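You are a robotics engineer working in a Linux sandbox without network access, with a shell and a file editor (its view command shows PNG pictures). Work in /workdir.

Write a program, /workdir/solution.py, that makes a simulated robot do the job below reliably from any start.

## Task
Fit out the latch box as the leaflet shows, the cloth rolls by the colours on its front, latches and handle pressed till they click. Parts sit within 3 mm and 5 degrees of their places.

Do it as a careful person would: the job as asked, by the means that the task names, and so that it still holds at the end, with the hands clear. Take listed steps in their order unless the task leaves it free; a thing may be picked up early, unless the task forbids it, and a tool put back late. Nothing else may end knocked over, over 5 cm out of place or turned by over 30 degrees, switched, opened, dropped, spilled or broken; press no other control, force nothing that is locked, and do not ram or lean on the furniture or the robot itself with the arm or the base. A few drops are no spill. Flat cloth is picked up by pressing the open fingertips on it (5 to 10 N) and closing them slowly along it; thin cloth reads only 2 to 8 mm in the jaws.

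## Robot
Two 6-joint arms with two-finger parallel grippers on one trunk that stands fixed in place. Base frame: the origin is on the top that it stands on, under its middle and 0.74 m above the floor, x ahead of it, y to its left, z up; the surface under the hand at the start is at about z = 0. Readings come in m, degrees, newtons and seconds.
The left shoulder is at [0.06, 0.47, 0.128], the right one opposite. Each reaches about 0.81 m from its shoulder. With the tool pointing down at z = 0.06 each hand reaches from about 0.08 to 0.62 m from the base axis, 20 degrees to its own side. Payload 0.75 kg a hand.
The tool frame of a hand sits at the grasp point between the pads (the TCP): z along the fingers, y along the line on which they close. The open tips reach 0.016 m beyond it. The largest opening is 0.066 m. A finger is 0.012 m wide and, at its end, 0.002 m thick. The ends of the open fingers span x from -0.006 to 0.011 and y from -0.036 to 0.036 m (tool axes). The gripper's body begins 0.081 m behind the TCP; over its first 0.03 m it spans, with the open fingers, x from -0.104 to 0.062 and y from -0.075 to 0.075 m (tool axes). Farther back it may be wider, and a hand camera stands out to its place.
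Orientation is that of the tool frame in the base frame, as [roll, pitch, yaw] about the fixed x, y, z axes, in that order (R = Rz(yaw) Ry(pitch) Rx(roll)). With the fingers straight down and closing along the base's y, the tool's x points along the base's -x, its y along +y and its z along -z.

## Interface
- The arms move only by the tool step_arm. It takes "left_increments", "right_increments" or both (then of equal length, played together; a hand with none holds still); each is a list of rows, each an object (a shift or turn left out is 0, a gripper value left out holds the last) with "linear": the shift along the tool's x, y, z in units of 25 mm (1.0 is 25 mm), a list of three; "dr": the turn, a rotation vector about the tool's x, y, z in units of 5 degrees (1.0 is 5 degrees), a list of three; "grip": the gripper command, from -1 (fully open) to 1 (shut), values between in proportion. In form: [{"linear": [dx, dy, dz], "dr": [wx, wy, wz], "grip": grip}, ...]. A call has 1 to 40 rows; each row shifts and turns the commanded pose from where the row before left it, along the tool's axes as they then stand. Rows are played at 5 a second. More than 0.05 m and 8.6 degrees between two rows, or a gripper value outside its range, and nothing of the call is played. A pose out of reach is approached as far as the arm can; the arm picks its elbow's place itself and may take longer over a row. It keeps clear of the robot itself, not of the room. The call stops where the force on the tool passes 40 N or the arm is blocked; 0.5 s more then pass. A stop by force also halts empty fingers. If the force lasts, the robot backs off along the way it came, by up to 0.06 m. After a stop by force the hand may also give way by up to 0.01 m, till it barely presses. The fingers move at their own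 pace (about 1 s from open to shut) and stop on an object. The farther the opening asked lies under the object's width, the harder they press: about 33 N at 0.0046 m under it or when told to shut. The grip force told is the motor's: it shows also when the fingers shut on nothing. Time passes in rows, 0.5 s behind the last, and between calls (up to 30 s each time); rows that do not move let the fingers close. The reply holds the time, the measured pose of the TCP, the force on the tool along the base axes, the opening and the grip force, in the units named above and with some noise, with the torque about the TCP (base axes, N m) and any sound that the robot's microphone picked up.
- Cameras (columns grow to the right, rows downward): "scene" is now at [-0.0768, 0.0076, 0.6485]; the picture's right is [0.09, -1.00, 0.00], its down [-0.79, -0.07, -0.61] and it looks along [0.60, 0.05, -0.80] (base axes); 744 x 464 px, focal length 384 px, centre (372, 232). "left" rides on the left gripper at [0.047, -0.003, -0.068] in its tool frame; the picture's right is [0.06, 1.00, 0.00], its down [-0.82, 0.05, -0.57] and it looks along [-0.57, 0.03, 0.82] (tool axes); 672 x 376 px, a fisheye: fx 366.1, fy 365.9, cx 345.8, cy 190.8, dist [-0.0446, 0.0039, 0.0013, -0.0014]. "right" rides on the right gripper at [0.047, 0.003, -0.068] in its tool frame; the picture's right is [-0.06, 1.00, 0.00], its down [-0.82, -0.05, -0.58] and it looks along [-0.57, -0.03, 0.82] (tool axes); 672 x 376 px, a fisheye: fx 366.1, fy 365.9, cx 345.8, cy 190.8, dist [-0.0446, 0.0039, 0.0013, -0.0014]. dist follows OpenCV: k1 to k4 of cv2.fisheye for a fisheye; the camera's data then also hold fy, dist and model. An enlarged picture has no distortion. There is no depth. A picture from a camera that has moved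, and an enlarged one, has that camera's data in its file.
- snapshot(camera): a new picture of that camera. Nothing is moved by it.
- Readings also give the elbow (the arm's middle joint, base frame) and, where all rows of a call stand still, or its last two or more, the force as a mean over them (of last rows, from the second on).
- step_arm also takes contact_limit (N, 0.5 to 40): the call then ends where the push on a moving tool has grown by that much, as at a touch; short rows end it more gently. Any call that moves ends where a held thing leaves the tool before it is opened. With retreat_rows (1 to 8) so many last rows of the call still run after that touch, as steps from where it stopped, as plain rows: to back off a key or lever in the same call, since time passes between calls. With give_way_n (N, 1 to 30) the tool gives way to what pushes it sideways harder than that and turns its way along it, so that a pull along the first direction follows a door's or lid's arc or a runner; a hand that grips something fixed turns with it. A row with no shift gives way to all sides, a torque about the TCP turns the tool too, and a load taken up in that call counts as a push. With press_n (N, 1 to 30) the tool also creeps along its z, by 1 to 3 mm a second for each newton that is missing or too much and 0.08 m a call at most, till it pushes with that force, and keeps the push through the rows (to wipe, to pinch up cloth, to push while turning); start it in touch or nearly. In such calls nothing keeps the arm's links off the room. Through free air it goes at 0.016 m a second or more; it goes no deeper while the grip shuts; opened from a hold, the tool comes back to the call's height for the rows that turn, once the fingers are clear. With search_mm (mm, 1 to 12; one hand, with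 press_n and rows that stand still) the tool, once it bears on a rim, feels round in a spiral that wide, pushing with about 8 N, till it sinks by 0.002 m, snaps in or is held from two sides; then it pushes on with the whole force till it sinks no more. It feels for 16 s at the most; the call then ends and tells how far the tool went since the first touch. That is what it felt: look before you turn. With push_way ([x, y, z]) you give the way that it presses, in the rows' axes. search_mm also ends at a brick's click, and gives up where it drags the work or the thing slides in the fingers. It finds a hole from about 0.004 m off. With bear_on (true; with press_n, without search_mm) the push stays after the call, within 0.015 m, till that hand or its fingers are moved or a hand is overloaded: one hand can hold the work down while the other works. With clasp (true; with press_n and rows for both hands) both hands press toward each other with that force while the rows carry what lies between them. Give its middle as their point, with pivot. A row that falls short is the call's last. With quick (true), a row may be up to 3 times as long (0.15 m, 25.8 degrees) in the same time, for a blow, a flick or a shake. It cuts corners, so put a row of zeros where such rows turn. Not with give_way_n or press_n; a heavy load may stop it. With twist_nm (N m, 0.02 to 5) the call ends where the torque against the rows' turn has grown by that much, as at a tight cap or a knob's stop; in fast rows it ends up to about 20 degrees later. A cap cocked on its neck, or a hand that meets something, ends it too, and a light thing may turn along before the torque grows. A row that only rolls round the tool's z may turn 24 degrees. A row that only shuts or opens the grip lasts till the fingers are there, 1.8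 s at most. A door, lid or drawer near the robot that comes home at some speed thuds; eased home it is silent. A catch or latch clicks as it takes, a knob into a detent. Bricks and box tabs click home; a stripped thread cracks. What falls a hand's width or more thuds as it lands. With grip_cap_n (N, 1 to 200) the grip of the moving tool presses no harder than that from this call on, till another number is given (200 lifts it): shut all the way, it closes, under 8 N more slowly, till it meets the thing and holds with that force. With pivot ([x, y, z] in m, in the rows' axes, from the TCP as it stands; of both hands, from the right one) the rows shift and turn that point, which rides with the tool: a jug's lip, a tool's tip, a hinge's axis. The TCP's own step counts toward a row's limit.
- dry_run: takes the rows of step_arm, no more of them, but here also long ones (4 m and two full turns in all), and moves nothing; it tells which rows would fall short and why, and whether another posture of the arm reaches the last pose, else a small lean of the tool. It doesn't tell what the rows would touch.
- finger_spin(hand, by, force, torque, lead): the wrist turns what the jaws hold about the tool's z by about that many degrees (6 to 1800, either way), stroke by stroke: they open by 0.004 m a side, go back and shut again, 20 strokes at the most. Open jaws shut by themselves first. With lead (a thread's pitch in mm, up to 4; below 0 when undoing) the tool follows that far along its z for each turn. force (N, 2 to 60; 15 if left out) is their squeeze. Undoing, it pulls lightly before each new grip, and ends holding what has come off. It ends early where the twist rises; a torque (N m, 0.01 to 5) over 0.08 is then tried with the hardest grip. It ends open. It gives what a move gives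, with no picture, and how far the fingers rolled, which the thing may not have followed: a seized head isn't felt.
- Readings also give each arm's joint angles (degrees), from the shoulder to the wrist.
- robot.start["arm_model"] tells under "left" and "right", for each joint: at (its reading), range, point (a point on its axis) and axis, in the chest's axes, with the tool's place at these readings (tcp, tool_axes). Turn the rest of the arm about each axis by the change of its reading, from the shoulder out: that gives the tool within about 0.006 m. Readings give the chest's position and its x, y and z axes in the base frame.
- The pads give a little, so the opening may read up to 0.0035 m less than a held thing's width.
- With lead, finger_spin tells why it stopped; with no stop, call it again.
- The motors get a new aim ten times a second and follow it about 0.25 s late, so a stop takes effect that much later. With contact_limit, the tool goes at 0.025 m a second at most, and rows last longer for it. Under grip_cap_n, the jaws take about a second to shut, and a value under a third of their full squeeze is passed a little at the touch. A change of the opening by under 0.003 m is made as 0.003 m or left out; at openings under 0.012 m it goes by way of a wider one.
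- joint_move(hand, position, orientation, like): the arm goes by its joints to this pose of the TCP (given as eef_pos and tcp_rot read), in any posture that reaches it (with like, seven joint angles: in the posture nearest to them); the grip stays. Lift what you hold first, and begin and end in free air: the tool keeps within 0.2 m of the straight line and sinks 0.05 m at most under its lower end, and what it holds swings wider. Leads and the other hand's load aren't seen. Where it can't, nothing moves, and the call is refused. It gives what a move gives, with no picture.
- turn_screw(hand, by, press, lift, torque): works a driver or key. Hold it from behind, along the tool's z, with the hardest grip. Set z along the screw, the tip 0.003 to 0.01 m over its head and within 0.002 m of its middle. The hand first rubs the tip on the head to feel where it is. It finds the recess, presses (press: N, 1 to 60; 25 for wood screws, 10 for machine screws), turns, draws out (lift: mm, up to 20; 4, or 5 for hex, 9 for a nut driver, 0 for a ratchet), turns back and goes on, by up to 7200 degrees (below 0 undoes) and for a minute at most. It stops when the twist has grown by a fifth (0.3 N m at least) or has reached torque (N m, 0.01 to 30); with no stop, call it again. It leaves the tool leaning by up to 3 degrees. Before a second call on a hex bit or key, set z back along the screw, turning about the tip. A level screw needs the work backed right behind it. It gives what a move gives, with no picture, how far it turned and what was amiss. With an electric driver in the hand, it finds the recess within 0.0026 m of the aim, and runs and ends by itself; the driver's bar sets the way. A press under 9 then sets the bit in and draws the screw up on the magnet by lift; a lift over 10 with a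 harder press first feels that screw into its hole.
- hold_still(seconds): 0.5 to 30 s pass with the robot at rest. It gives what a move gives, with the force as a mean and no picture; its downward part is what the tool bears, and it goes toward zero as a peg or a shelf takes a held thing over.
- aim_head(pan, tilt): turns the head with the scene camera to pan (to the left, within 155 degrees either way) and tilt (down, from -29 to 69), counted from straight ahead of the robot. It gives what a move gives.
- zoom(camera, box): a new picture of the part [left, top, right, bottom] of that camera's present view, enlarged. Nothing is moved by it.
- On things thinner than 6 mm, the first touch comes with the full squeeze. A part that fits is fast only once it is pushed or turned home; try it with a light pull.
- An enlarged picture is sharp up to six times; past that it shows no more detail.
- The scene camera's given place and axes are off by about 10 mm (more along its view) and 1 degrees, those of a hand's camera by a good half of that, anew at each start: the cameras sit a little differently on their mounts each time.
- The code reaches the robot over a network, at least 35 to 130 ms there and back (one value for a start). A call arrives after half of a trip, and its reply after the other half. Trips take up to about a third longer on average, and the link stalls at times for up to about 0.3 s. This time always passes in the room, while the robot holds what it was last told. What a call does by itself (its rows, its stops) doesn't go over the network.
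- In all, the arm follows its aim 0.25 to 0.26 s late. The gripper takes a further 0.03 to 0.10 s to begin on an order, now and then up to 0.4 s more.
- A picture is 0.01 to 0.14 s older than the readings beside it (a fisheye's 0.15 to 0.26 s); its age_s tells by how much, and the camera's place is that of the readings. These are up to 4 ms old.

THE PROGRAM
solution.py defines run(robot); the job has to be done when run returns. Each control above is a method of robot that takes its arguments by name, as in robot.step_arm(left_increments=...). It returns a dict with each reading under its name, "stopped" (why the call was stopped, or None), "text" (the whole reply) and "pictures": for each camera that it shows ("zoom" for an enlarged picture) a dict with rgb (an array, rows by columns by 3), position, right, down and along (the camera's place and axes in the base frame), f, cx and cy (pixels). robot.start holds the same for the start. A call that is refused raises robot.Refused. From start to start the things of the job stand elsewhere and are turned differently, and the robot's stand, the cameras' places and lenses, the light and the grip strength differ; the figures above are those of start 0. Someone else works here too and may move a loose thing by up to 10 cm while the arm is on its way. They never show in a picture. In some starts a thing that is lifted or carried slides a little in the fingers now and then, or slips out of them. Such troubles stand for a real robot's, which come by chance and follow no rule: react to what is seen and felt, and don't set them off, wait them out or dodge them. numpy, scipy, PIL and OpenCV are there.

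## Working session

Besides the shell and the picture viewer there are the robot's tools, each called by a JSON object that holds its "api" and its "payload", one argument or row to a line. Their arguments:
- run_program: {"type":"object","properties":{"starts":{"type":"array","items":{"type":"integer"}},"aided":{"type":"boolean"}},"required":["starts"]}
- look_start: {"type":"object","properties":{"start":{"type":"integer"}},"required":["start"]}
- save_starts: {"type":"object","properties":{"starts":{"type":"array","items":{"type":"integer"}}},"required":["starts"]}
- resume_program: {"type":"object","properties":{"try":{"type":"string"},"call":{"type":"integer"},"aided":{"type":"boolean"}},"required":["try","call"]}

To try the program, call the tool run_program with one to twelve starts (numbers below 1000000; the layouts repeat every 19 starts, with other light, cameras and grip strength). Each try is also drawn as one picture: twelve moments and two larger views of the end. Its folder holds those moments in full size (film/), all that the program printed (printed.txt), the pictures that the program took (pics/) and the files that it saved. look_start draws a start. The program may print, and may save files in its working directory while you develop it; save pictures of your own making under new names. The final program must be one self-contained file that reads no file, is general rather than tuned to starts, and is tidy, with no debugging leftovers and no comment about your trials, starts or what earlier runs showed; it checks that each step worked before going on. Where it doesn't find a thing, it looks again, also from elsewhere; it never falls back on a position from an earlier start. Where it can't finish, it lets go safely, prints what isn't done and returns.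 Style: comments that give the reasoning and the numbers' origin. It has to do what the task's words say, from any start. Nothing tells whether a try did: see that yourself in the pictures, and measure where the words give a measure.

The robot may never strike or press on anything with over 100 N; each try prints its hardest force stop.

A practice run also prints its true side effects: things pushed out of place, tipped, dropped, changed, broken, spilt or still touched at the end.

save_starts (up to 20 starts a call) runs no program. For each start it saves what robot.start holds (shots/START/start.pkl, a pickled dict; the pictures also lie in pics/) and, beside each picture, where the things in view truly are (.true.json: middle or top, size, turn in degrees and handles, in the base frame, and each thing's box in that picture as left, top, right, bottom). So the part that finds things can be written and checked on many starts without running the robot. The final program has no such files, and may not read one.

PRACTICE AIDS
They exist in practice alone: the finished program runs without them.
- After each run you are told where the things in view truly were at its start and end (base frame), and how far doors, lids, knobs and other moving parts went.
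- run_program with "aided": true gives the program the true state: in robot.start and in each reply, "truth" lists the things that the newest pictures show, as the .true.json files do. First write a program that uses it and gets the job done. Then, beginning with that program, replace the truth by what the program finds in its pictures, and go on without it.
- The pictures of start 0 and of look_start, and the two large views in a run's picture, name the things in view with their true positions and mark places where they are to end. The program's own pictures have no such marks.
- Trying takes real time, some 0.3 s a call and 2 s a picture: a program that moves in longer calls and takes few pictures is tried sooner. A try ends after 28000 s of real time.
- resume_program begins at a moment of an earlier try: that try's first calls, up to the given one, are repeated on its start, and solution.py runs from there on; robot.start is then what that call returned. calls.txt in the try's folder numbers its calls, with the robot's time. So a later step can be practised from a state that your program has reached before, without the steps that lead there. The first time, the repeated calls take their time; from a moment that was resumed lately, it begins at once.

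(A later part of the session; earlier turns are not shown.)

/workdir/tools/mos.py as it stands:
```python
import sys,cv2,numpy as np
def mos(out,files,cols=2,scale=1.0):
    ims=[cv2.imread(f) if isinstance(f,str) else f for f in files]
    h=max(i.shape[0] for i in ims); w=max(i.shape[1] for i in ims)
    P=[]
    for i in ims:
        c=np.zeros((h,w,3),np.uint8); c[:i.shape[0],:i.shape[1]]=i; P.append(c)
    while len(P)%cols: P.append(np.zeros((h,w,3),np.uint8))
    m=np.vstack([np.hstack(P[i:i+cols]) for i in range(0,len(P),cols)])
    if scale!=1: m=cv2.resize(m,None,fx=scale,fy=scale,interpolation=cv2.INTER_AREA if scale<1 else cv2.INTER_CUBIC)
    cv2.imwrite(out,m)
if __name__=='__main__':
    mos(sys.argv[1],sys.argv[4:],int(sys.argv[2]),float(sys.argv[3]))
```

```bash
cd /workdir; cat src/6_plan.py dev/wrap.py
```

```text
# ------------------------------------------------------------------------------------- planning

APPROACH = 40.0  # the hand looks at a part from this far back along its fingers
STAND_DEPTH = 16.0
LEANS = (0, 12, -12, 24, -24, 35, -35, 45, -45, 55, -55, 70, -70, 90, -90)


@dataclass(eq=False)
class Hold:
    arm: Arm
    pose: np.ndarray  # of the tool, in the part's frame
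    width: float

    @property
    def opening(self):
        """The fingers pass the part with 5 mm on either side."""
        return min(self.width + 10, OPEN)


@dataclass(eq=False)
class Transfer:
    """One pick and put. Both poses are turned, as the part's symmetry allows, to suit the hold."""
    hold: Hold
    source: np.ndarray
    target: np.ndarray
    cost: float


def guide_depth(kind, pose):
    """How far down its guides reach a part that is put at this pose; 0 on the open floor."""
    if any(np.less(kind.apart(pose, stand), 5).all() for stand in kind.stands):
        return STAND_DEPTH
    on_box = abs(pose[0, 3]) < HALF_WIDTH and abs(pose[1, 3]) < LATCH_Y + 10 and pose[2, 2] > 0.9
    return kind.entry if on_box else 0


def rise(kind, pose):
    """How far straight up a part goes to be free of its guides and of the stands, with room to spare."""
    return 12 + max(guide_depth(kind, pose), STAND_DEPTH)


class Planner:
    RELAY = 5.0  # the cost of putting a part down on its way, in the units of an arm's effort

    def __init__(self, scene):
        self.scene = scene

    def holds(self, kind):
        """Leaning about the line on which the fingers close lengthens the reach."""
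        return [Hold(arm, grip @ DOWN @ at(pitch=-lean) @ at(z=-back) @ inverse(PAD), width)
                for arm in self.scene.arms for grip, back, width in kind.grips for lean in LEANS]

    @staticmethod
    def best_twin(kind, pose, hold, obstacles, limit):
        """The cheapest way under a limit for a hold to meet a part at a pose and lift it free."""
        arm, options = hold.arm, []
        for twin in kind.twins():
            tool = pose @ twin @ hold.pose
            if tilt(tool) < 95 and (cost := arm.effort(tool)) < limit:
                others = (tool @ at(z=-APPROACH), at(z=rise(kind, pose)) @ tool)
                options.append((max(cost, *map(arm.effort, others)), pose @ twin))
        best = (limit, None)
        for cost, turned in sorted(options, key=lambda option: option[0]):
            if cost >= best[0]:
                break
            skin = arm.gripper(hold.opening).skin
            room = min(clearance(carry(turned @ hold.pose @ at(z=-back), skin), obstacles, 5) for back in (0, 15))
            if room > 0.5:
                best = min(best, (cost + (5 - room) ** 2 / 6, turned), key=lambda option: option[0])
        return best

    def ways(self, part, pose, holds, limit=20):
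        """For each of the holds that can meet the part at this pose: its cost and the turned pose."""
        obstacles = {arm: self.scene.obstacles(arm, but=part) for arm in self.scene.arms}
        ways = {hold: self.best_twin(part.kind, pose, hold, obstacles[hold.arm], limit) for hold in holds}
        return {hold: way for hold, way in ways.items() if way[1] is not None}

    @staticmethod
    def cheapest(takes, puts):
        transfers = [Transfer(hold, takes[hold][1], puts[hold][1], takes[hold][0] + puts[hold][0])
                     for hold in takes if hold in puts]
        return min(transfers, key=lambda transfer: transfer.cost, default=Transfer(None, None, None, np.inf))

    def havens(self, part):
        """The poses that are free to put the part down in."""
        others = join(other.placed() for other in self.scene.parts
                      if other is not part and other.pose is not None and other.kind is not LONG)
        others += join(arm.foot() for arm in self.scene.arms)
        return [pose for pose in part.kind.havens + part.kind.stands
                if clearance(carry(pose, part.shape.skin), others) > 12]

    def aside(self, arm):
        """The best pose to put the held part down in as it is held now, if there is one."""
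        hold = Hold(arm, inverse(arm.grip), arm.width)
        ways = [way for haven in self.havens(arm.load) for way in self.ways(arm.load, haven, [hold]).values()]
        return min(ways, key=lambda way: way[0] + apart(way[1], arm.load.pose)[0] / 200, default=(0, None))[1]

    def plan(self, part, target):
        """The part's next transfer: to the target, or to a haven where a better hold takes over."""
        holds = self.holds(part.kind)
        takes, puts = self.ways(part, part.pose, holds), self.ways(part, target, holds)
        if not (takes and puts):
            return None
        best = self.cheapest(takes, puts)
        total, least = best.cost, self.RELAY + sum(min(way[0] for way in ways.values()) for ways in (takes, puts))
        for haven in self.havens(part):
            if total <= least:
                break
            first = self.cheapest(takes, self.ways(part, haven, takes, min(total - least, 20)))
            if first.hold:
                second = self.cheapest(self.ways(part, haven, puts, min(total - least, 20)), puts)
                if first.cost + second.cost + self.RELAY < total:
                    best, total = first, first.cost + second.cost + self.RELAY
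        return best if best.hold else None

    def detours(self, arm, start, goal, cruise):
        """Ways that lead up, across and down, the ones nearest to the cruising height first."""
        low, high = sorted((start[2, 3], goal[2, 3]))
        heights = [*np.arange(low, high - 10, 30), *(high + np.array([0, 12, 25, 40, 60, 85, 115]))]
        heights.sort(key=lambda z: (z < cruise, abs(z - cruise)))
        line = [start] + arm.sweep(start, goal)
        bearable = max(arm.effort(start), arm.effort(goal), 1) + 4
        # The level part begins and ends over the ends of the way or, to stay in reach, further in.
        for straight, height, shares in grid((True, False), heights, ((0, 1), (0, .7), (.3, 1), (.3, .7))):
            vias = [line[round(share * (len(line) - 1))] for share in shares]
            stops = [start, *(at(z=max(height - via[2, 3], 0)) @ via for via in vias), goal]
            if max(map(arm.effort, stops[1:3])) < bearable:
                legs = zip(stops, stops[1:], (True, straight, True))
                yield [pose for a, b, line_up in legs if b is goal or sum(apart(a, b)) > 1
                       for pose in arm.sweep(a, b, line_up)]

    def route(self, arm, goal):
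        """Poses that take the tool and its load to the goal, over all that is in the way."""
        skin = arm.gripper(arm.opening).skin
        if arm.load:
            skin = np.r_[skin, carry(arm.grip, arm.load.shape.skin)]
        obstacles, ends = self.scene.obstacles(arm, but=arm.load), (arm.pose, goal)
        at_ends = [clearance(carry(pose, skin), obstacles) - 1.5 for pose in ends]
        # Loose parts may have been moved, so the way leads over the tallest if the reach allows it.
        tallest = max((carry(part.pose, part.shape.skin)[:, 2].max() for part in self.scene.loose()
                       if part.pose is not None and part is not arm.load), default=0)
        cruise = tallest + 10 + max(pose[2, 3] - carry(pose, skin)[:, 2].min() for pose in ends)
        best, least_lack = None, 8
        for poses in self.detours(arm, *ends, cruise):
            lack = 0
            for pose in poses:
                # The room asked for is 12 mm, or near an end little more than there is at that end.
                ways = [apart(pose, end)[0] for end in ends]
                asked = min(12, *np.add(at_ends, np.divide(ways, 5)))
                lack = max(lack, asked - clearance(carry(pose, skin), obstacles))
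                if lack >= least_lack or lack > max(asked - 2, 0) or min(ways) > 10 and arm.effort(pose) == np.inf:
                    break
            else:
                best, least_lack = poses, lack
                if lack == 0:
                    break
        if best is None:
            raise Setback("no clear way was found for the hand")
        return best
"""development wrapper: logs and overlays"""
import os,sys,time,pickle,traceback,warnings; warnings.simplefilter("ignore")
os.environ['OPENBLAS_NUM_THREADS']='1'
import numpy as np, cv2, glob, types
cv2.setNumThreads(1)
np.set_printoptions(precision=2,suppress=True,linewidth=200)
def load():
    src=''.join(open(f).read() for f in sorted(glob.glob('/workdir/src/[0-9]_*.py')))
    m=types.ModuleType('sol'); sys.modules['sol']=m; m.__src__=src
    fn='/tmp/sol_%d.py'%os.getpid(); open(fn,'w').write(src)
    exec(compile(src,fn,'exec'),m.__dict__); return m
S=load(); LOG=None; N=[0]; STATE={'clock':0,'save':True,'truth':None}
def log(*a):
    global LOG
    if LOG is None: LOG=open('log.txt','w')
    print('%6.1f %5.1f'%(STATE['clock'],time.process_time()),*a,file=LOG,flush=True)
def pp(P):
    if P is None: return 'None'
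    e=S.Rotation.from_matrix(P[:3,:3]).as_euler('xyz',degrees=True)
    return '(%.1f %.1f %.1f | %.1f %.1f %.1f)'%(*P[:3,3],*e)
def tw(x): return '[%.2f %.2f %.2f | %.2f %.2f %.2f]'%(*x[:3],*np.degrees(x[3:]))
def overlay(fit,k=1.5):
    ims=[]
    for v in fit.views:
        im=cv2.resize(np.clip(v.image[...,::-1],0,255).astype(np.uint8),None,fx=k,fy=k,interpolation=cv2.INTER_CUBIC)
        for view,body,P,D,w in fit.marks:
            if view is not v: continue
            c=(0,0,255) if isinstance(body,S.Part) else (0,255,0) if body.doubt is None else (255,80,0)
            for u in (v.project(S.carry(body.pose,P))+.5)*k-.5: cv2.circle(im,(int(round(u[0]*4)),int(round(u[1]*4))),4,c,-1,cv2.LINE_AA,2)
        ims.append(im)
    w=max(i.shape[1] for i in ims)
    return np.vstack([np.pad(i,((0,0),(0,w-i.shape[1]),(0,0))) for i in ims])
def name(b):
    for k in (S.LONG,S.SHORT,S.ROLL,S.LID,S.LATCH,S.HANDLE):
        if b.shape is k.shape: return k.name.split()[-1 if k is S.ROLL else 0]
    return b.kind.name if isinstance(b,S.Part) else 'board' if b.shape is S.BOARD else 'box' if b.shape is S.BOX else 'hand' if len(b.shape.planes) else 'cam' if not len(b.shape.edges) else 'fing'
def things(r):
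    T=r.get('truth')
    return T.get('things') if isinstance(T,dict) else T
def truth(sc,views,p):
    T=getattr(views[-1],'truth',None) or getattr(views[0],'truth',None)
    if not T: return ''
    for t in T:
        if 'latch box' in t.get('name',''): STATE['boxtrue']=np.array(t['centre'])*1000
    key=p.kind.name.split()[-1] if p.kind in (S.ROLL,S.LID,S.HANDLE) else p.kind.name
    T=[t for t in T if key in t.get('name','') and 'box' not in t['name'] and 'centre' in t]
    if not T: return ''
    if 'origin' not in STATE: return ''
    mid=S.carry(p.pose,p.shape.corners.reshape(-1,3).max(0)*[0,0,.5])+STATE['origin']
    t=min(T,key=lambda t:np.linalg.norm(np.array(t['centre'])*1000-mid))
    return 'ERR %s'%(mid-np.array(t['centre'])*1000).round(1)
def patch():
    c0=S.Link.call
    def call(self,control,**a):
        r=c0(self,control,**a); STATE['truth']=things(r); return r
    S.Link.call=call
    p0=S.Planner.plan
    def plan(self,part,target):
        t=time.process_time(); T=p0(self,part,target)
        log('=====',part.kind.name,pp(part.pose),'->',pp(target),'%.1fs'%(time.process_time()-t),T and (T.hold.arm.name,'cost %.1f'%T.cost,'via',pp(T.target),'tilt %.0f %.0f'%(S.tilt(T.source@T.hold.pose),S.tilt(T.target@T.hold.pose)),'bend %.0f %.0f'%tuple(np.degrees(T.hold.arm.angles_for(P@T.hold.pose)[2]) for P in (T.source,T.target))))
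        return T
    S.Planner.plan=plan
    def pr(*a): log('PRINT',*a); dump('setback%04d'%STATE['clock'],STATE['job']); print('%.0f'%STATE['clock'],*a)
    S.print=pr
    f0=S.Fit.__init__
    def init(self,views,bodies):
        before=[b.pose for b in bodies]; t=time.process_time(); f0(self,views,bodies)
        caller=sys._getframe(1).f_code.co_name
        if caller=='measure' and not STATE.get('all'): return
        if caller=='sight': log('     slid?',f'{bodies[0].seen}/{bodies[0].match:.2f}',tw(S.twist(before[0],bodies[0].pose))); return
        N[0]+=1
        log(f'fit {N[0]:03d} {caller} {time.process_time()-t:.1f}s',' '.join(f'{name(b)}'+(f' {b.seen}/{b.match:.2f}' if b.seen else '')+(tw(S.twist(p,b.pose)) if b.doubt is not None else '') for b,p in zip(bodies,before) if b.doubt is not None or b.seen and (name(b)=='board' or b.match<0.6)))
        if STATE['save']: cv2.imwrite(f'f{N[0]:03d}.jpg',overlay(self),[1,80])
    S.Fit.__init__=init
    m0=S.Link.move
    def move(self,control,**a):
        r=m0(self,control,**a); STATE['clock']=r['clock']; STATE['n']=STATE.get('n',0)+1
        known=('clock','left_','right_','chest','head pan','truth','The joints allow','From here')
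        extra=[l for l in r['text'].split('\n') if l.strip() and not l.startswith(known) and 'joints allow' not in l]
        if extra or r['stopped']: log('   <<',control,r['stopped'],extra)
        return r
    S.Link.move=move
    v0=S.View.__init__
    def vinit(self,pic):
        v0(self,pic); self.pic=pic; self.truth=STATE['truth']
    S.View.__init__=vinit
    a0=S.Arm.drive
    r0=S.Arm.rows_to; REC=STATE.setdefault('rec',[])
    def rows_to(self,commands):
        STATE['cmds']=np.array([self.unchain(c) for c in commands]); return r0(self,commands)
    S.Arm.rows_to=rows_to
    def drive(self,path,*a,**k):
        start=self.angles; c0=self.unchain(self.command); t0=STATE['clock']; fv=self.friction.values.copy()
        try: return a0(self,path,*a,**k)
        finally:
            REC.append(dict(arm=self.name,start=start,c0=c0,path=np.array(path),cmds=STATE['cmds'],end=self.angles,load=self.load.kind.name if self.load else None,args=(a,k),t0=t0,t1=STATE['clock'],fv=fv,lev=self.levers(self.angles),by=sys._getframe(2).f_code.co_name+'/'+sys._getframe(3).f_code.co_name,F=self.link.readings[self.name+'_force'],M=self.link.readings[self.name+'_moment'],J=self.motion(self.angles)))
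            pass
            rd=self.link.readings; G=self.pose_of(path[-1]); f=sys._getframe(1); names=[]
            while f and len(names)<3:
                if f.f_code.co_name!='follow': names.append(f.f_code.co_name)
                f=f.f_back
            log('  '+'/'.join(names[::-1]),f'{self.name[0]} n={len(path)} to',pp(G),'off',tw(S.twist(G,self.pose)),'F',np.array(rd[self.name+'_force']).round(),'op %.1f'%self.opening,('load '+pp(self.pose@self.grip)) if self.load else '')
    S.Arm.drive=drive
    l0=S.Scene.look
    def look(self,arm,views,parts=()):
        r=l0(self,arm,views,parts)
        if not r or self.changed: log('     look',r,'CHANGED'*bool(self.changed))
        return r
    S.Scene.look=look
    g0=S.Scene.sight
    def sight(self,arm,views,part,doubts):
        os.makedirs('sights',exist_ok=True); dump('sights/%03d'%(N[0]+1),self,arm,views,part,doubts,dict(origin=STATE.get('origin'),by=sys._getframe(1).f_code.co_name+'/'+sys._getframe(2).f_code.co_name,clock=STATE['clock']))
        g0(self,arm,views,part,doubts)
        log('     sight',part.kind.name,pp(part.pose),'%.2f'%part.agreement,truth(self,views,part))
    S.Scene.sight=sight
    s0=S.Scene.survey
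    def survey(self,views,*a,**k):
        if STATE.setdefault('surveys',0)<12: STATE['surveys']+=1; dump('survey%03d'%(N[0]+1),STATE['job'],views,*a)
        t=time.process_time(); s0(self,views,*a,**k); log('survey %.1fs'%(time.process_time()-t))
        for p in a[0]:
            log('    ',p.kind.name,p.paint,pp(p.pose),p.seen,'%.2f %.2f'%(p.match,p.sureness))
        f=types.SimpleNamespace(views=views,bodies=[p for p in self.parts if p.pose is not None]); S.Fit.sample(f); N[0]+=1
        log('survey picture',N[0]); cv2.imwrite(f'f{N[0]:03d}.jpg',overlay(f,1),[1,88])
    S.Scene.survey=survey

def _kind(n): return next(k for k in (S.LONG,S.SHORT,S.ROLL,S.LID,S.LATCH,S.HANDLE) if k.name==n)
S.Kind.__reduce__=lambda k:(_kind,(k.name,))
S.Link.__getstate__=lambda l:dict(robot=None,clicks=0,readings={k:v for k,v in l.readings.items() if k!='pictures'})
def _vstate(v):
    d=dict(v.__dict__); d['_edge_maps']={}; d['image']=cv2.imencode('.jpg',np.clip(v.image,0,255).round().astype(np.uint8),[cv2.IMWRITE_JPEG_QUALITY,98,cv2.IMWRITE_JPEG_SAMPLING_FACTOR,cv2.IMWRITE_JPEG_SAMPLING_FACTOR_444])[1]; d.pop('pic',None); return d
def _vset(v,d): v.__dict__.update(d); v.image=(v.image if v.image.ndim==3 else cv2.imdecode(v.image,1)).astype(np.float32)
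S.View.__getstate__=_vstate; S.View.__setstate__=_vset
SHARED={'BOX':S.BOX,'BOARD':S.BOARD,**{k.name:k.shape for k in (S.LONG,S.SHORT,S.ROLL,S.LID,S.LATCH,S.HANDLE)}}
class Pk(pickle.Pickler):
    def persistent_id(self,o):
        if isinstance(o,S.Shape): return next((k for k,v in SHARED.items() if v is o),None)
class Up(pickle.Unpickler):
    def persistent_load(self,k): return SHARED[k]
def dump(tag,*things): Pk(open(f'{tag}.pkl','wb')).dump(things)
def undump(f): return Up(open(f,'rb')).load()
def full(robot,steps=None):
    patch(); job=STATE['job']=S.Job(robot)
    T=things(robot.start)
    if T:
        t=[t for t in T if 'long' in t['name']]
        if t: STATE['origin']=np.array([241,round((t[0]['centre'][1]*1000+311)/50)*50-6,0])
    if steps: job.steps=[job.steps[k] for k in steps]
    try:
        job.prepare(); job.work(); print('DONE')
    except Exception: log(traceback.format_exc()); print(traceback.format_exc()[-160:])
    pickle.dump(STATE['rec'],open('rec.pkl','wb'))
```

```bash
cd /workdir; cat src/7_job.py; cat tools/lg.sh; ls tools /tmp/t*.py runs
```

```text
# -------------------------------------------------------------------------------------- the job

class Job:
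    # Where each hand looks at the kit before it works: x, y towards its side, z, heading inwards.
    LOOKOUTS = [(60, 240, 235, 90), (-40, 130, 215, 45), (-30, 310, 200, 15), (110, 330, 190, 60), (0, 200, 230, 70)]
    # Where it looks for parts that the scene camera does not show.
    SEARCHES = [(x, y, 190, heading) for y in (400, 260, 110) for x, heading in ((-40, 0), (100, 20), (60, 100))]
    TOLERANCE = (2.5, 4.0)  # the task's 3 mm and 5 degrees, less the error of a measurement
    PATIENCE = 12           # moves and setbacks in a row that fill no place

    def __init__(self, robot):
        self.link = Link(robot)
        self.arms = [Arm(self.link, name) for name in ("right", "left")]
        self.scene = Scene(self.link, self.arms)
        self.planner = Planner(self.scene)
        self.steps = leaflet_steps()
        self.attempts = 0
        self.wary = True  # till the kit has been looked over anew, any doubt is a reason to do that

    # ---- getting about and looking

    def prepare(self):
        for arm in self.arms:
            arm.go_to_park()
        for arm in self.arms:
            arm.find_mount()
        self.scene.find_kit()
        self.scene.take_stock()
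        for arm in self.arms[::-1]:
            self.calibrate(arm)
            self.park(arm)

    @staticmethod
    def lookout(arm, x, y, z, heading):
        side = np.sign(arm.shoulder[1])
        return at(x, side * y, z, yaw=-side * heading) @ DOWN

    def calibrate(self, arm):
        """Learns the arm's errors from high up, where some centimetres of them do no harm."""
        good = 0
        for pose in (self.lookout(arm, *lookout) for lookout in self.LOOKOUTS):
            if good < 4 and arm.effort(pose) < np.inf:
                arm.follow(arm.sweep(arm.pose, pose))
                good += self.scene.look(arm, self.scene.pictures(arm))
        if good < 3:
            raise Stuck(f"the {arm.name} hand's camera does not recognise the kit")

    def travel(self, arm, goal):
        for other in self.arms:
            if other is not arm:
                self.park(other)
        arm.follow(self.planner.route(arm, goal))

    def park(self, arm):
        if not arm.is_parked():
            arm.follow(self.planner.route(arm, arm.base @ arm.parked()))

    def search(self, kind):
        """Looks for the lost parts of a kind with the hands' cameras."""
        for arm, lookout in itertools.product(self.arms, self.SEARCHES):
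            lost = [part for part in self.scene.loose() if part.kind is kind and part.sureness < CERTAIN]
            pose = self.lookout(arm, *lookout)
            if lost and arm.effort(pose) < 5:
                self.travel(arm, pose)
                views = self.scene.pictures(arm)
                self.scene.look(arm, views)
                self.scene.survey(views, lost)

    def recover(self, kind):
        """Takes the hands away and finds the loose parts anew, at least those of one kind."""
        views = []
        for arm in self.arms:
            if arm.load:
                self.put_aside(arm)
            if not arm.is_parked():
                views = self.scene.pictures(arm)
                if not self.scene.look(arm, views):
                    views = []
                self.park(arm)
        self.scene.survey([self.scene.close_up(tile) for tile in Scene.TILES] + views, self.scene.loose())
        self.search(kind)
        self.wary = False

    def around(self, part, pose, margin):
        """Points that frame a close-up of a part at a pose."""
        points = carry(pose, part.shape.skin)
        return np.r_[points - margin, points + margin]

    def see_resting(self, arm, part, margin=None, least=0.55):
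        """Finds the part where it should stand; with a margin round it, in the scene camera too."""
        views = self.scene.pictures(arm, margin and self.around(part, part.pose, margin))
        self.scene.sight(arm, views, part, [part.resting(0.6, 0.5), part.resting(2, 2), part.resting(5, 6)])
        if part.agreement < least:
            raise Setback(f"the {part.kind.name} is not where it was")

    def see_held(self, arm):
        """Finds the part in the fingers: where it was, or where a slide explains the pictures better."""
        part = arm.load
        if not arm.holds():
            raise Setback(f"the {part.kind.name} has slipped out of the fingers")
        part.pose = arm.pose @ arm.grip
        views = self.scene.pictures(arm, self.around(part, part.pose, 30))
        # Between the pads it can slide two ways, and turn about the line on which they close.
        doubts = [part.doubt_about(arm.pose @ PAD, (shift, 0.35, shift), (lean, spin, lean))
                  for shift, spin, lean in ((0.6, 0.6, 0.5), (3, 4, 1), (8, 15, 1))]
        self.scene.sight(arm, views, part, doubts)
        if part.agreement < 0.6:
            raise Setback(f"the {part.kind.name} is not seen in the fingers")
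        arm.grip = inverse(arm.pose) @ part.pose

    # ---- handling a part

    def grasp(self, part, transfer):
        hold, arm, part.pose = transfer.hold, transfer.hold.arm, transfer.source
        arm.set_opening(hold.opening)
        self.travel(arm, part.pose @ hold.pose @ at(z=-APPROACH))
        self.see_resting(arm, part, 70, least=0.7 if self.wary else 0.6)
        if self.scene.changed and self.wary:
            raise Setback("a part near the hand has been moved")
        arm.settle(part.pose @ hold.pose @ at(z=-22), PAD[:3, 3], 1.2)
        try:
            arm.glide(part.pose @ hold.pose)
            self.see_resting(arm, part)
            arm.settle(part.pose @ hold.pose, PAD[:3, 3], 0.8)
            arm.set_opening(0)
            arm.load, arm.width, arm.grip = part, hold.width, inverse(arm.pose) @ part.pose
            arm.grip[1, 3] = inverse(hold.pose)[1, 3]  # the fingers centre it
            if not arm.holds():
                raise Setback(f"the fingers missed the {part.kind.name}")
        except Setback:
            self.let_go(arm, hold.opening)
            raise

    def let_go(self, arm, opening):
        arm.load = None
        arm.set_opening(opening)
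        arm.glide(arm.pose @ at(z=-APPROACH))

    def put(self, arm, target):
        """Sets the held part down at the target, sighting it over its guides first."""
        part, kind, depth = arm.load, arm.load.kind, guide_depth(arm.load.kind, target)

        def over(height):
            return at(z=height) @ target @ inverse(arm.grip)

        def way_to(height):
            return target[:3, 3] + [0, 0, height] - (arm.pose @ arm.grip)[:3, 3]

        def height():
            return -way_to(0)[2]

        if np.greater(apart(arm.pose @ arm.grip, target), (5, 8)).any():
            self.travel(arm, over(depth + 14))
            self.see_held(arm)
            skin = carry(over(0), arm.gripper(arm.opening + 4).skin)
            if arm.effort(over(0)) == np.inf or clearance(skin, self.scene.obstacles(arm, but=part)) < -0.5:
                raise Setback(f"the {kind.name} has slid too far in the fingers")
            if depth:
                arm.settle(over(depth + 5), arm.grip[:3, 3], 1.5 * kind.play)
                self.see_held(arm)
                arm.settle(over(depth + 3), arm.grip[:3, 3], 0.6 * kind.play)
        stalls = 0
        while height() > 5.5:
            # The first 8 mm of the guides are entered by a move of their own, as they are the hard part.
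            level = depth - 8 if depth and height() > depth - 4 else max(height() - 18, 3)
            if height() - level > 13:
                arm.glide(over(level), step=4, free=False)
            else:
                arm.nudge(arm.grip[:3, 3], way_to(level), free=False)
            if height() > level + 2.5:
                stalls += 1
                if stalls > 3:
                    raise Setback(f"the {kind.name} does not go in")
                self.see_held(arm)
                arm.feel(arm.grip[:3, 3], way_to(max(height() - 6, level)), radius=0.5 + 0.5 * stalls)
        if depth and not kind.snaps:
            # Just over the floor of its place it is free to be centred.
            self.see_held(arm)
            arm.settle(over(3), arm.grip[:3, 3], 0.7)
        arm.nudge(arm.grip[:3, 3], way_to(0), free=False, force=2)
        self.see_held(arm)
        if np.greater(kind.apart(part.pose, target), np.add(self.TOLERANCE, kind.snaps)).any():
            raise Setback(f"the {kind.name} does not sit right")

    def persist(self, arm, target, tries=3):
        """Puts the held part at the target, drawing it back and trying again if need be."""
        for left in range(tries)[::-1]:
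            try:
                return self.put(arm, target)
            except Setback as setback:
                if not arm.holds():
                    raise
                arm.glide(at(z=8) @ arm.pose, free=False)
                if not left:
                    raise
                print(f"Trying again: {setback}.")

    def release(self, arm, target):
        """Lets go of the part at the target, and sees that it stays there."""
        part = arm.load
        self.let_go(arm, min(arm.width + 10, OPEN))
        part.askew = False
        if not (part.kind.snaps and guide_depth(part.kind, target)):
            part.pose = slid(target, part.pose)  # it has settled on the floor of its place
        self.see_resting(arm, part, 30)

    def put_aside(self, arm):
        """Frees a hand whose part has fallen or will not go where it should."""
        if not arm.holds():
            arm.load.pose, arm.load = None, None
            return
        haven = self.planner.aside(arm)
        if haven is None:
            raise Stuck(f"the {arm.load.kind.name} cannot be put down as it is held")
        self.persist(arm, haven)
        self.release(arm, haven)

    def press(self, arm):
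        """Pushes the held part home, harder each time, and gives whether it clicked."""
        clicks, angles = self.link.clicks, arm.angles
        try:
            for force in (12, 16, 19, 22, 25, 28):  # push fits take up to 24 N
                if self.link.clicks == clicks:
                    arm.drive([angles] * 2, free=False, force=force)
        except Setback as stop:
            print(f"While pressing: {stop}.")
        arm.drive([arm.angles] * 2, free=False)
        self.see_held(arm)
        return self.link.clicks > clicks

    # ---- the leaflet's steps

    def target(self, place):
        """The handle goes by the lid, and a latch by the lid's and the box's slots together."""
        pose = self.scene.box.pose @ place.pose
        for lid in self.scene.lids():
            by_lid = min((lid.pose @ twin @ at(z=-LID_Z) @ place.pose for twin in LID.twins()),
                         key=lambda other: apart(other, pose)[1])
            pose = slid(pose, by_lid, 0.5 if place.kind is LATCH else 1)
        return pose

    def sits(self, place, part):
        return part.pose is not None and np.less(
            part.kind.apart(part.pose, self.scene.box.pose @ place.pose), self.TOLERANCE).all()

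    def advance(self, places):
        """Brings one part to, or nearer to, the first of these places for which there is a way."""
        for place in places:
            target = self.target(place)
            parts = [part for part in self.scene.loose()
                     if (part.kind, part.paint) == (place.kind, place.paint) and part.pose is not None]
            for part in sorted(parts, key=lambda part: apart(part.pose, target)[0]):
                if part.sureness < CERTAIN and self.wary:
                    raise Setback(f"the {part.kind.name} has not been seen clearly")
                if transfer := self.planner.plan(part, target):
                    return self.fit(place, part, transfer)
        raise Setback(f"no part for {places[0].name} is found or within reach")

    def fit(self, place, part, transfer):
        arm, kind = transfer.hold.arm, part.kind
        regrip = np.less(apart(transfer.source, transfer.target), (5, 8)).all()
        self.grasp(part, transfer)
        if not regrip:
            arm.glide(at(z=rise(kind, part.pose)) @ arm.pose)
        self.persist(arm, transfer.target)
        home = kind.apart(transfer.target, self.target(place))[0] < 5
        if home and kind.snaps:
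            # A leaning or stretched arm pushes badly; then the part is taken again with a better hold.
            home = (regrip or arm.effort(arm.pose) < 1.8) and self.press(arm)
        self.release(arm, transfer.target)
        if home and self.sits(place, part):
            place.part, part.fitted, self.attempts, self.wary = part, True, 0, True

    def inspect(self, kinds):
        """Looks at the fitted parts of these kinds with the hands away, and opens each place that is amiss."""
        for arm in self.arms:
            self.park(arm)
        places = [place for step in self.steps for place in step if place.kind in kinds and place.part]
        view = self.scene.close_up(grid((-60, 60), (-165, 165), (10, 165)))
        self.scene.survey([view], [place.part for place in places])
        for place in places:
            if not self.sits(place, place.part):
                place.part.fitted, place.part = False, None
        if not all(place.part for place in places):
            raise Setback("a part that was fitted is no longer in its place")

    def open_places(self):
        return [[place for place in step if place.part is None] for step in self.steps]

    def work(self):
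        upset = False
        while True:
            places = next(filter(None, self.open_places()), None)
            try:
                if upset and places:
                    self.recover(places[0].kind)
                upset = False
                if not places:
                    return self.inspect([LID, LATCH, HANDLE])
                if places[0].kind is LID and self.wary:
                    self.inspect([ROLL])
                self.advance(places)
            except Setback as setback:
                print(f"Setback: {setback}.")
                upset = True
            self.attempts += 1
            if self.attempts > self.PATIENCE:
                raise Stuck("too many tries have failed")


def run(robot):
    job = Job(robot)
    job.prepare()
    job.work()
#!/bin/bash
# short view of a log: run [from-clock] [to-clock] [pattern]
awk -v a=${2:-0} -v b=${3:-99999} '$1+0>=a && $1+0<=b && $1 ~ /^[0-9.]+$/' runs/$1/log.txt | grep -E "${4:-.}" | sed -E 's/^ *([0-9.]+) +[0-9.]+ +/\1 /; s/box\[0.00 0.00 0.00 \| 0.00 0.00 0.00\] //; s/(box [0-9]+\/[0-9.]+)\[[^]]*\]/\1/; s/-0\.0 /0 /g; s/ op [0-9.]+//' | cut -c1-${W:-200}
/tmp/t.py
/tmp/t1.py
/tmp/t10.py
/tmp/t11.py
/tmp/t2.py
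/tmp/t3.py
/tmp/t4.py
/tmp/t5.py
/tmp/t6.py
/tmp/t6b.py
/tmp/t7.py
/tmp/t8.py
/tmp/t9.py
/tmp/t9b.py
/tmp/tri.py

runs:
002_start1
003_start0
004_start0
005_start0
005_start10
005_start12
005_start5
006_start0
006_start10
006_start14
006_start4
007_start0
008_start10
008_start14
008_start4
008_start7
009_start0
009_start10
010_start0
010_start3
011_start3
012_start0
012_start10
013_start1
013_start10
013_start11
013_start3
014_start0
014_start5
015_start2
016_start0
016_start4
016_start5
016_start7
017_start0
017_start4
017_start6
017_start7
018_start12
018_start14
018_start4
018_start6
019_start23
019_start25
019_start31
019_start33

tools:
lg.sh
mos.py
stats.py
```

View /workdir/start0/pics/000_scene.png

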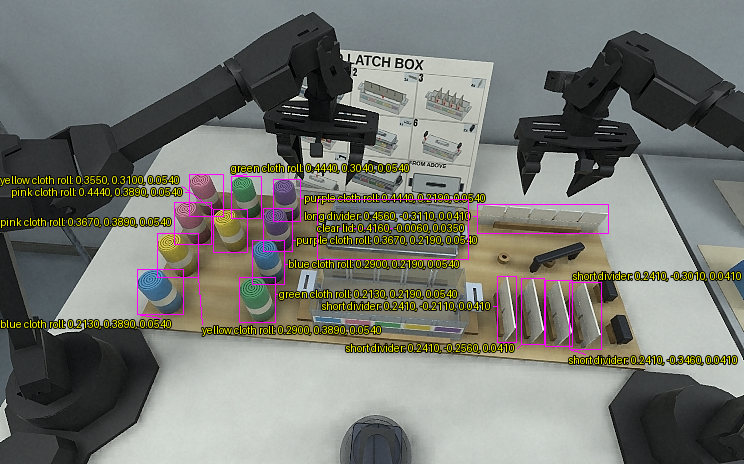

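```bash
cd /workdir; cat /tmp/t9.py /tmp/t9b.py /tmp/t6.py; ls runs/019_start23 | head -50; for r in 23 25 31 33; do echo $r; cat runs/019_start$r/printed.txt | cut -c1-150; ls runs/019_start$r/sights | wc -l; done; du -sh runs; df -h /workdir | tail -1
```

```text
import sys; sys.path.insert(0,'/workdir/dev')
from wrap import *
import copy
out=[]
files=sorted(glob.glob('/workdir/runs/019_start*/sights/*.pkl'))[int(sys.argv[1])::6]
for f in files:
    row=[]
    for w in (0,2.5,6):
        sc,arm,views,part,doubts,meta=undump(f)
        cap={}
        class F(S.Fit):
            def __init__(s,v,b):
                p0=b[0].pose; d0=b[0].doubt
                if w: b[0].doubt=b[0].doubt+S.doubt(w,w*.25)
                t=time.process_time(); F0.__init__(s,v,b)
                W={id(x):0 for x in b}
                for _,x,_,_,wt in s.marks: W[id(x)]+=wt.sum()
                tot=sum(W.values()); e=S.twist(p0,b[0].pose)
                cap.update(m=sum(W[id(x)]*x.match for x in b)/tot,e=e,t=time.process_time()-t,maha=np.sqrt(e@np.linalg.solve(d0,e)),sd=np.sqrt(np.diag(d0)),pm=part.agreement)
        F0=S.Fit; S.Fit=F
        try: sc.sight(arm,views,part,doubts[:1])
        finally: S.Fit=F0
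        row.append(cap)
    out.append((f,part.kind.name,meta['by'],row))
pickle.dump(out,open(f'/tmp/t9_{sys.argv[1]}.pkl','wb'))
import pickle,numpy as np
np.set_printoptions(precision=2,suppress=True,linewidth=200)
R=pickle.load(open('/tmp/t9_0.pkl','rb'))+pickle.load(open('/tmp/t9_3.pkl','rb'))
for s in ('23','25','31','33'):
    r=[x for x in R if 'start'+s in x[0]]; M=np.array([[c['m'] for c in x[3]] for x in r]); b=M.max(1)
    mh=[x[3][int(np.argmax([c['m'] for c in x[3]]))]['maha'] for x in r]
    print(s,len(r),'best pct',np.percentile(b,[0,10,50,90]),'short of best by>.03:',(M<b[:,None]-.03).sum(0),'>.08',(M<b[:,None]-.08).sum(0),'maha',np.percentile(mh,[10,50,90,100]),'t',np.mean([[c['t'] for c in x[3]] for x in r],0))
for f,k,by,r in R:
    m=np.array([c['m'] for c in r])
    if m.max()-m[0]>.03 or m.max()<.66: print(f[-17:-4].replace('/sights',''),k[:6],by[4:8],m,r[int(m.argmax())]['e'][:3]-r[0]['e'][:3],r[0]['sd'][:3])
import sys; sys.path.insert(0,'/workdir/dev'); sys.path.insert(0,'/workdir/tools')
from wrap import *
from mos import mos
ims=[]
for f in sys.argv[2:]:
    job,views,parts=pickle.load(open(f'/workdir/runs/{sys.argv[1]}/survey{f}.pkl','rb'))
    for p in job.scene.parts: p.shape=p.kind.shape
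    t=time.time(); job.scene.survey(views,parts)
    for p in parts:
        if p.kind is S.LATCH or p.sureness<.8 or p.askew:
            print(f,p.kind.name,pp(p.pose),'%.2f'%p.sureness,p.askew,'%.1fs'%(time.time()-t))
        if p.askew and p.pose is not None:
            v=next(v for v in views if v.shows(v.project(p.pose[None,:3,3]))[0])
            ft=types.SimpleNamespace(views=[v],bodies=[p,job.scene.surroundings(p)]); S.Fit.sample(ft)
            im=overlay(ft,3); x,y=(np.clip(v.project(S.carry(p.pose,[p.kind.middle]))[0],60,v.size-60)*3).astype(int)
            ims.append(im[y-180:y+180,x-180:x+180])
if ims: mos('/tmp/m.jpg',ims,4)
calls.txt
f001.jpg
f002.jpg
f003.jpg
f004.jpg
f005.jpg
f006.jpg
f007.jpg
f008.jpg
f009.jpg
f010.jpg
f011.jpg
f012.jpg
f013.jpg
f014.jpg
f015.jpg
f016.jpg
f017.jpg
f018.jpg
f019.jpg
f020.jpg
f021.jpg
f022.jpg
f023.jpg
f024.jpg
f025.jpg
f026.jpg
f027.jpg
f028.jpg
f029.jpg
f030.jpg
f031.jpg
f032.jpg
f033.jpg
f034.jpg
f035.jpg
f036.jpg
f037.jpg
f038.jpg
f039.jpg
f040.jpg
f041.jpg
f042.jpg
f043.jpg
f044.jpg
f045.jpg
f046.jpg
f047.jpg
f048.jpg
f049.jpg
23
302 Trying again: the short divider does not go in.
304 Trying again: no clear way was found for the hand.
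306 Setback: no clear way was found for the hand.
308 Trying again: no clear way was found for the hand.
310 Trying again: no clear way was found for the hand.
1195 Setback: a part that was fitted is no longer in its place.
1513 Trying again: the latch does not sit right.
1547 Setback: the latch is not where it was.
1568 Setback: no part for the left latch is found or within reach.
1691 Setback: the latch is not where it was.
1730 Setback: the latch is not where it was.
1787 Setback: stopped in row 4 (right hand): the force on the tool passed its limit at 50 N (the readings are from after the stop); the commanded pose
1906 Setback: the latch is not where it was.
2020 Setback: the latch is not where it was.
2065 Setback: the latch is not where it was.
2114 Setback: the latch is not where it was.
2163 Setback: the latch is not where it was.
                   ~~~~~~~~^^
  File "/tmp/sol_5118.py", line 1891, in work
    raise Stuck("too many tries have failed")
sol.Stuck: too many tries have failed

181
25
96 Setback: the long divider has not been seen clearly.
172 Setback: the short divider is not where it was.
373 Setback: the short divider is not where it was.
558 Setback: the short divider is not where it was.
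608 Setback: the short divider is not where it was.
661 Setback: the short divider is not where it was.
712 Setback: the short divider is not where it was.
764 Setback: the short divider is not where it was.
815 Setback: the short divider is not where it was.
866 Setback: the short divider is not where it was.
1101 Setback: the cloth roll is not where it was.
1121 Setback: the cloth roll is not where it was.
1254 Setback: the cloth roll is not where it was.
1380 Setback: the cloth roll is not where it was.
2053 Setback: a part that was fitted is no longer in its place.
2081 Setback: the cloth roll is not where it was.
2138 Setback: the cloth roll is not where it was.
2182 Setback: the cloth roll is not where it was.
2246 Setback: the cloth roll is not where it was.
2387 Setback: the cloth roll is not where it was.
2424 Setback: the cloth roll is not where it was.
2485 Setback: the cloth roll is not where it was.
2561 Setback: the cloth roll is not where it was.
2604 Setback: the cloth roll is not where it was.
2663 Setback: the cloth roll is not where it was.
2710 Setback: the cloth roll is not where it was.
                   ~~~~~~~~^^
  File "/tmp/sol_5142.py", line 1891, in work
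    raise Stuck("too many tries have failed")
sol.Stuck: too many tries have failed

144
31
881 Trying again: the cloth roll is not seen in the fingers.
883 Trying again: no clear way was found for the hand.
886 Setback: no clear way was found for the hand.
888 Trying again: no clear way was found for the hand.
891 Trying again: no clear way was found for the hand.
967 Trying again: the cloth roll is not seen in the fingers.
969 Trying again: no clear way was found for the hand.
972 Setback: no clear way was found for the hand.
975 Trying again: no clear way was found for the hand.
977 Trying again: no clear way was found for the hand.
980 Setback: no clear way was found for the hand.
1061 Setback: the cloth roll is not where it was.
1144 Trying again: the cloth roll is not seen in the fingers.
1147 Trying again: no clear way was found for the hand.
1149 Setback: no clear way was found for the hand.
1152 Trying again: no clear way was found for the hand.
1154 Trying again: no clear way was found for the hand.
1157 Setback: no clear way was found for the hand.
1447 Setback: the lid is not where it was.
1586 Setback: the latch is not where it was.
1616 Setback: the latch is not where it was.
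1646 Setback: the latch is not where it was.
1680 Setback: the latch is not where it was.
1754 Trying again: the latch does not sit right.
1764 Trying again: the latch does not sit right.
1774 Setback: the latch does not sit right.
1855 Setback: stopped in row 4 (right hand): the force on the tool passed its limit at 52 N (the readings are from after the stop); the commanded pose
1967 Setback: the latch is not where it was.
2065 Setback: the latch is not where it was.
2134 Trying again: no clear way was found for the hand.
2137 Trying again: no clear way was found for the hand.
2140 Setback: no clear way was found for the hand.
2150 Setback: stopped in row 12 (right hand): the held thing left the tool; the commanded pose is now the measured one.
2196 Setback: stopped in row 16 (right hand): the force on the tool passed its limit at 40 N (the readings are from after the stop); the commanded pos
                   ~~~~~~~~^^
  File "/tmp/sol_5126.py", line 1891, in work
    raise Stuck("too many tries have failed")
sol.Stuck: too many tries have failed

200
33
312 Trying again: the short divider does not go in.
352 Trying again: the short divider does not go in.
389 Setback: the short divider does not go in.
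433 Trying again: the short divider does not go in.
534 Trying again: the short divider does not go in.
1404 Setback: the latch is not where it was.
1469 Setback: the latch is not where it was.
DONE
189
4.1G	runs
/dev/vda        252G  5.8G   76G   8% /
```

```bash
cd /workdir; W=170 tools/lg.sh 019_start23 1185 1200 "survey|roll [0-9]|PRINT"; W=170 tools/lg.sh 019_start25 2040 2056 "survey|roll [0-9]|PRINT"; cat /tmp/t10.py /tmp/t11.py | head -90
```

```text
1187.7 fit 152 look 0.3s cam[-0.45 0.01 -0.41 | 0.05 -0.05 -0.07] box 1294/0.81 board 771/0.88 long 80/0.51 short 110/0.36 roll 220/0.80[-0.50 -0.16 0.00 | 0.00 0.00 0.00
1194.8 survey 0.3s
1194.8 cloth roll 0 (24.4 -102.2 14.0 | 0 0.0 -44.8) 62 0.95 0.95
1194.8 cloth roll 0 (-26.0 -101.2 14.0 | 0 0.0 -45.1) 106 0.84 0.84
1194.8 cloth roll 1 (24.0 -51.8 14.0 | 0 0 -45.3) 58 0.93 0.93
1194.8 cloth roll 1 (-23.7 -50.2 14.0 | 0 0.0 -134.9) 111 0.76 0.76
1194.8 cloth roll 2 (25.2 -0.7 14.0 | 0 0.0 -59.9) 56 0.96 0.96
1194.8 cloth roll 2 (-25.5 -0.9 14.0 | 0.0 0.0 -44.6) 101 0.90 0.90
1194.8 cloth roll 3 (24.4 49.4 14.0 | 0.0 0.0 -60.3) 48 0.92 0.92
1194.8 cloth roll 3 (-26.0 49.7 14.0 | 0.0 0.0 -45.5) 90 0.84 0.84
1194.8 cloth roll 4 (24.5 100.2 14.0 | 0.0 0 -44.8) 43 0.98 0.98
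1194.8 cloth roll 4 (-26.8 100.8 14.0 | 0 0 -45.1) 84 0.89 0.89
1194.8 survey picture 153
1194.8 PRINT Setback: a part that was fitted is no longer in its place.
1194.8 survey 5.2s
1194.8 cloth roll 1 (-23.7 -50.3 14.0 | 0 0.0 -134.9) 116 0.82 0.82
1194.8 survey picture 154
2040.5 fit 274 look 0.2s cam[0.20 0.04 -0.04 | 0.05 0.03 0.04] box 1343/0.81 board 748/0.82 long 77/0.43 roll 260/0.84[0.37 0.17 -0.07 | 0.09 -0.14 0.02]
2044.6 fit 275 look 0.3s cam[-0.08 -0.14 -0.17 | -0.01 0.03 0.01] box 1440/0.87 board 755/0.82 long 111/0.32 roll 233/0.82[-0.74 -0.35 0.00 | 0.00 0.00 0.00]
2052.8 survey 0.5s
2052.8 cloth roll 0 (24.6 -101.1 14.0 | 0.0 0.0 -74.8) 52 0.94 0.94
2052.8 cloth roll 0 (-27.4 -101.4 14.0 | 0 0.0 -44.5) 97 0.82 0.82
2052.8 cloth roll 1 (22.9 -49.4 14.0 | 0.0 0.0 -45.0) 58 0.79 0.79
2052.8 cloth roll 1 (-25.9 -49.9 10.0 | 0.0 0.0 0.0) 105 0.86 0.86
2052.8 cloth roll 2 (23.2 1.1 14.0 | 0.0 0.0 -45.4) 61 0.90 0.90
2052.8 cloth roll 2 (-27.9 1.0 14.0 | 0.0 0.0 -44.5) 105 0.86 0.86
2052.8 cloth roll 3 (22.7 51.7 14.0 | 0.0 0.0 -59.8) 61 0.90 0.90
2052.8 cloth roll 3 (-27.9 50.9 14.0 | 0.0 0.0 -45.4) 107 0.79 0.79
2052.8 cloth roll 4 (23.7 102.5 14.0 | 0 0 -60.2) 52 0.94 0.94
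2052.8 cloth roll 4 (-27.4 102.4 14.0 | 0 0 -45.2) 95 0.83 0.83
2052.8 survey picture 276
2052.8 PRINT Setback: a part that was fitted is no longer in its place.
2052.8 survey 0.6s
2052.8 cloth roll 1 (-26.0 -50.0 10.0 | 0.0 0.0 0.0) 114 0.79 0.79
2052.8 survey picture 277
import sys; sys.path.insert(0,'/workdir/dev')
from wrap import *
out=[]
files=sorted(glob.glob('/workdir/runs/019_start*/sights/*.pkl'))[int(sys.argv[1])::2]
for f in files:
    sc,arm,views,part,doubts,meta=undump(f); cap={}
    class F(S.Fit):
        def __init__(s,v,b):
            b[0].doubt=b[0].doubt+S.doubt(4,1.0); F0.__init__(s,v,b)
            W={id(x):0 for x in b}
            for _,x,_,_,wt in s.marks: W[id(x)]+=wt.sum()
            cap.update(m=sum(W[id(x)]*x.match for x in b)/sum(W.values()),pose=b[0].pose,cov=b[0].doubt)
    F0=S.Fit; S.Fit=F
    rec=dict(f=f,arm=arm.name,angles=arm.angles,load=arm.load.kind.name if arm.load else None,by=meta['by'],clock=meta['clock'],pred=arm.pose,F=arm.link.readings[arm.name+'_force'])
    try: sc.sight(arm,views,part,doubts[:1])
    finally: S.Fit=F0
    out.append({**rec,**cap})
pickle.dump(out,open(f'/tmp/t10_{sys.argv[1]}.pkl','wb'))
import sys; sys.path.insert(0,'/workdir/dev')
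from wrap import *
R=sorted(pickle.load(open('/tmp/t10_0.pkl','rb'))+pickle.load(open('/tmp/t10_1.pkl','rb')),key=lambda r:r['f'])
def feats(arm,r,terms):
    a=r['angles']; J=arm.motion(a); L=arm.levers(a); P=arm.pose_of(a); cols=[np.eye(6,3),J,J*L]; sd=[[10,10,3],[2.2*S.DEG]*6,[.8*S.DEG]*6]
    if 'tilt' in terms:
        v=P[:3,3]-S.carry(arm.base,arm.shoulder); cols.append(np.r_[np.cross(np.eye(3),v).T,np.eye(3)][:,:2]); sd.append([.3*S.DEG]*2)
    if 'tool' in terms: cols.append(S.block_diag(P[:3,:3],P[:3,:3])); sd.append([1]*3+[.5*S.DEG]*3)
    if 'sign' in terms: cols.append(J*np.tanh(L/.03)); sd.append([.3*S.DEG]*6)
    if 'gain' in terms: cols.append(J*(a-np.array([0,.4,1.5,0,1.2,0]))); sd.append([.01]*6)
    if 'sin' in terms: cols+= [J*np.sin(a),J*np.cos(a)]; sd.append([.3*S.DEG]*12)
    if 'sin2' in terms: cols+= [J*np.sin(2*a),J*np.cos(2*a)]; sd.append([.3*S.DEG]*12)
    if 'len' in terms:
        _,ax,pts=arm.chain(a); u=S.unit(np.array([pts[2]-pts[1],pts[4]-pts[2]]))@arm.base[:3,:3].T; cols.append(np.r_[u.T,np.zeros((3,2))]); sd.append([2,2])
    if 'lev2' in terms:
        _,ax,pts=arm.chain(a)
        for pt in (pts[2],pts[4]):
            d=pt-pts; cols.append(J*(ax[:,0]*d[:,1]-ax[:,1]*d[:,0])/arm.lengths[1]*[0,1,1,0,0,0]); sd.append([.8*S.DEG]*6)
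    return np.hstack(cols)*np.concatenate(sd)
sets=[(),('tool',),('sign',),('gain',),('sin',),('len',),('tilt',),('lev2',),('tool','sin'),('tool','gain'),('tool','sin','sin2'),('tool','sign','gain','sin','len','tilt','lev2')]
tab={}
for s in ('23','25','31','33'):
  for name in ('left','right'):
    rs=[r for r in R if 'start'+s in r['f'] and r['arm']==name and r['m']>.72 and np.sqrt(np.diag(r['cov']))[:3].max()<.5 and r['clock']<1850]
    arm=[a for a in undump(rs[-1]['f'])[0].arms if a.name==name][0]; arm.errors[15:]=0
    y=np.array([S.twist(arm.pose_of(r['angles']),r['pose']) for r in rs]); w=np.array([1/.5]*3+[1/(.15*S.DEG)]*3)
    pos=np.array([r['pose'][:3,3] for r in rs]); grp=np.cumsum(np.r_[0,np.linalg.norm(np.diff(pos,axis=0),axis=1)>110])
    for t in sets:
        A=np.array([feats(arm,r,t) for r in rs]); res=np.zeros_like(y)
        for g in set(grp):
            k=grp!=g; X=(A[k]*w[:,None]).reshape(-1,A.shape[2]); x=np.linalg.solve(X.T@X+3*np.eye(X.shape[1]),X.T@(y[k]*w).ravel()); res[~k]=y[~k]-A[~k]@x
        tab.setdefault(t,[]).append((np.sqrt((res[:,:3]**2).mean()),np.degrees(np.sqrt((res[:,3:]**2).mean()))))
for t,v in tab.items(): v=np.array(v); print(v[:,0],v[:,1],t)
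```

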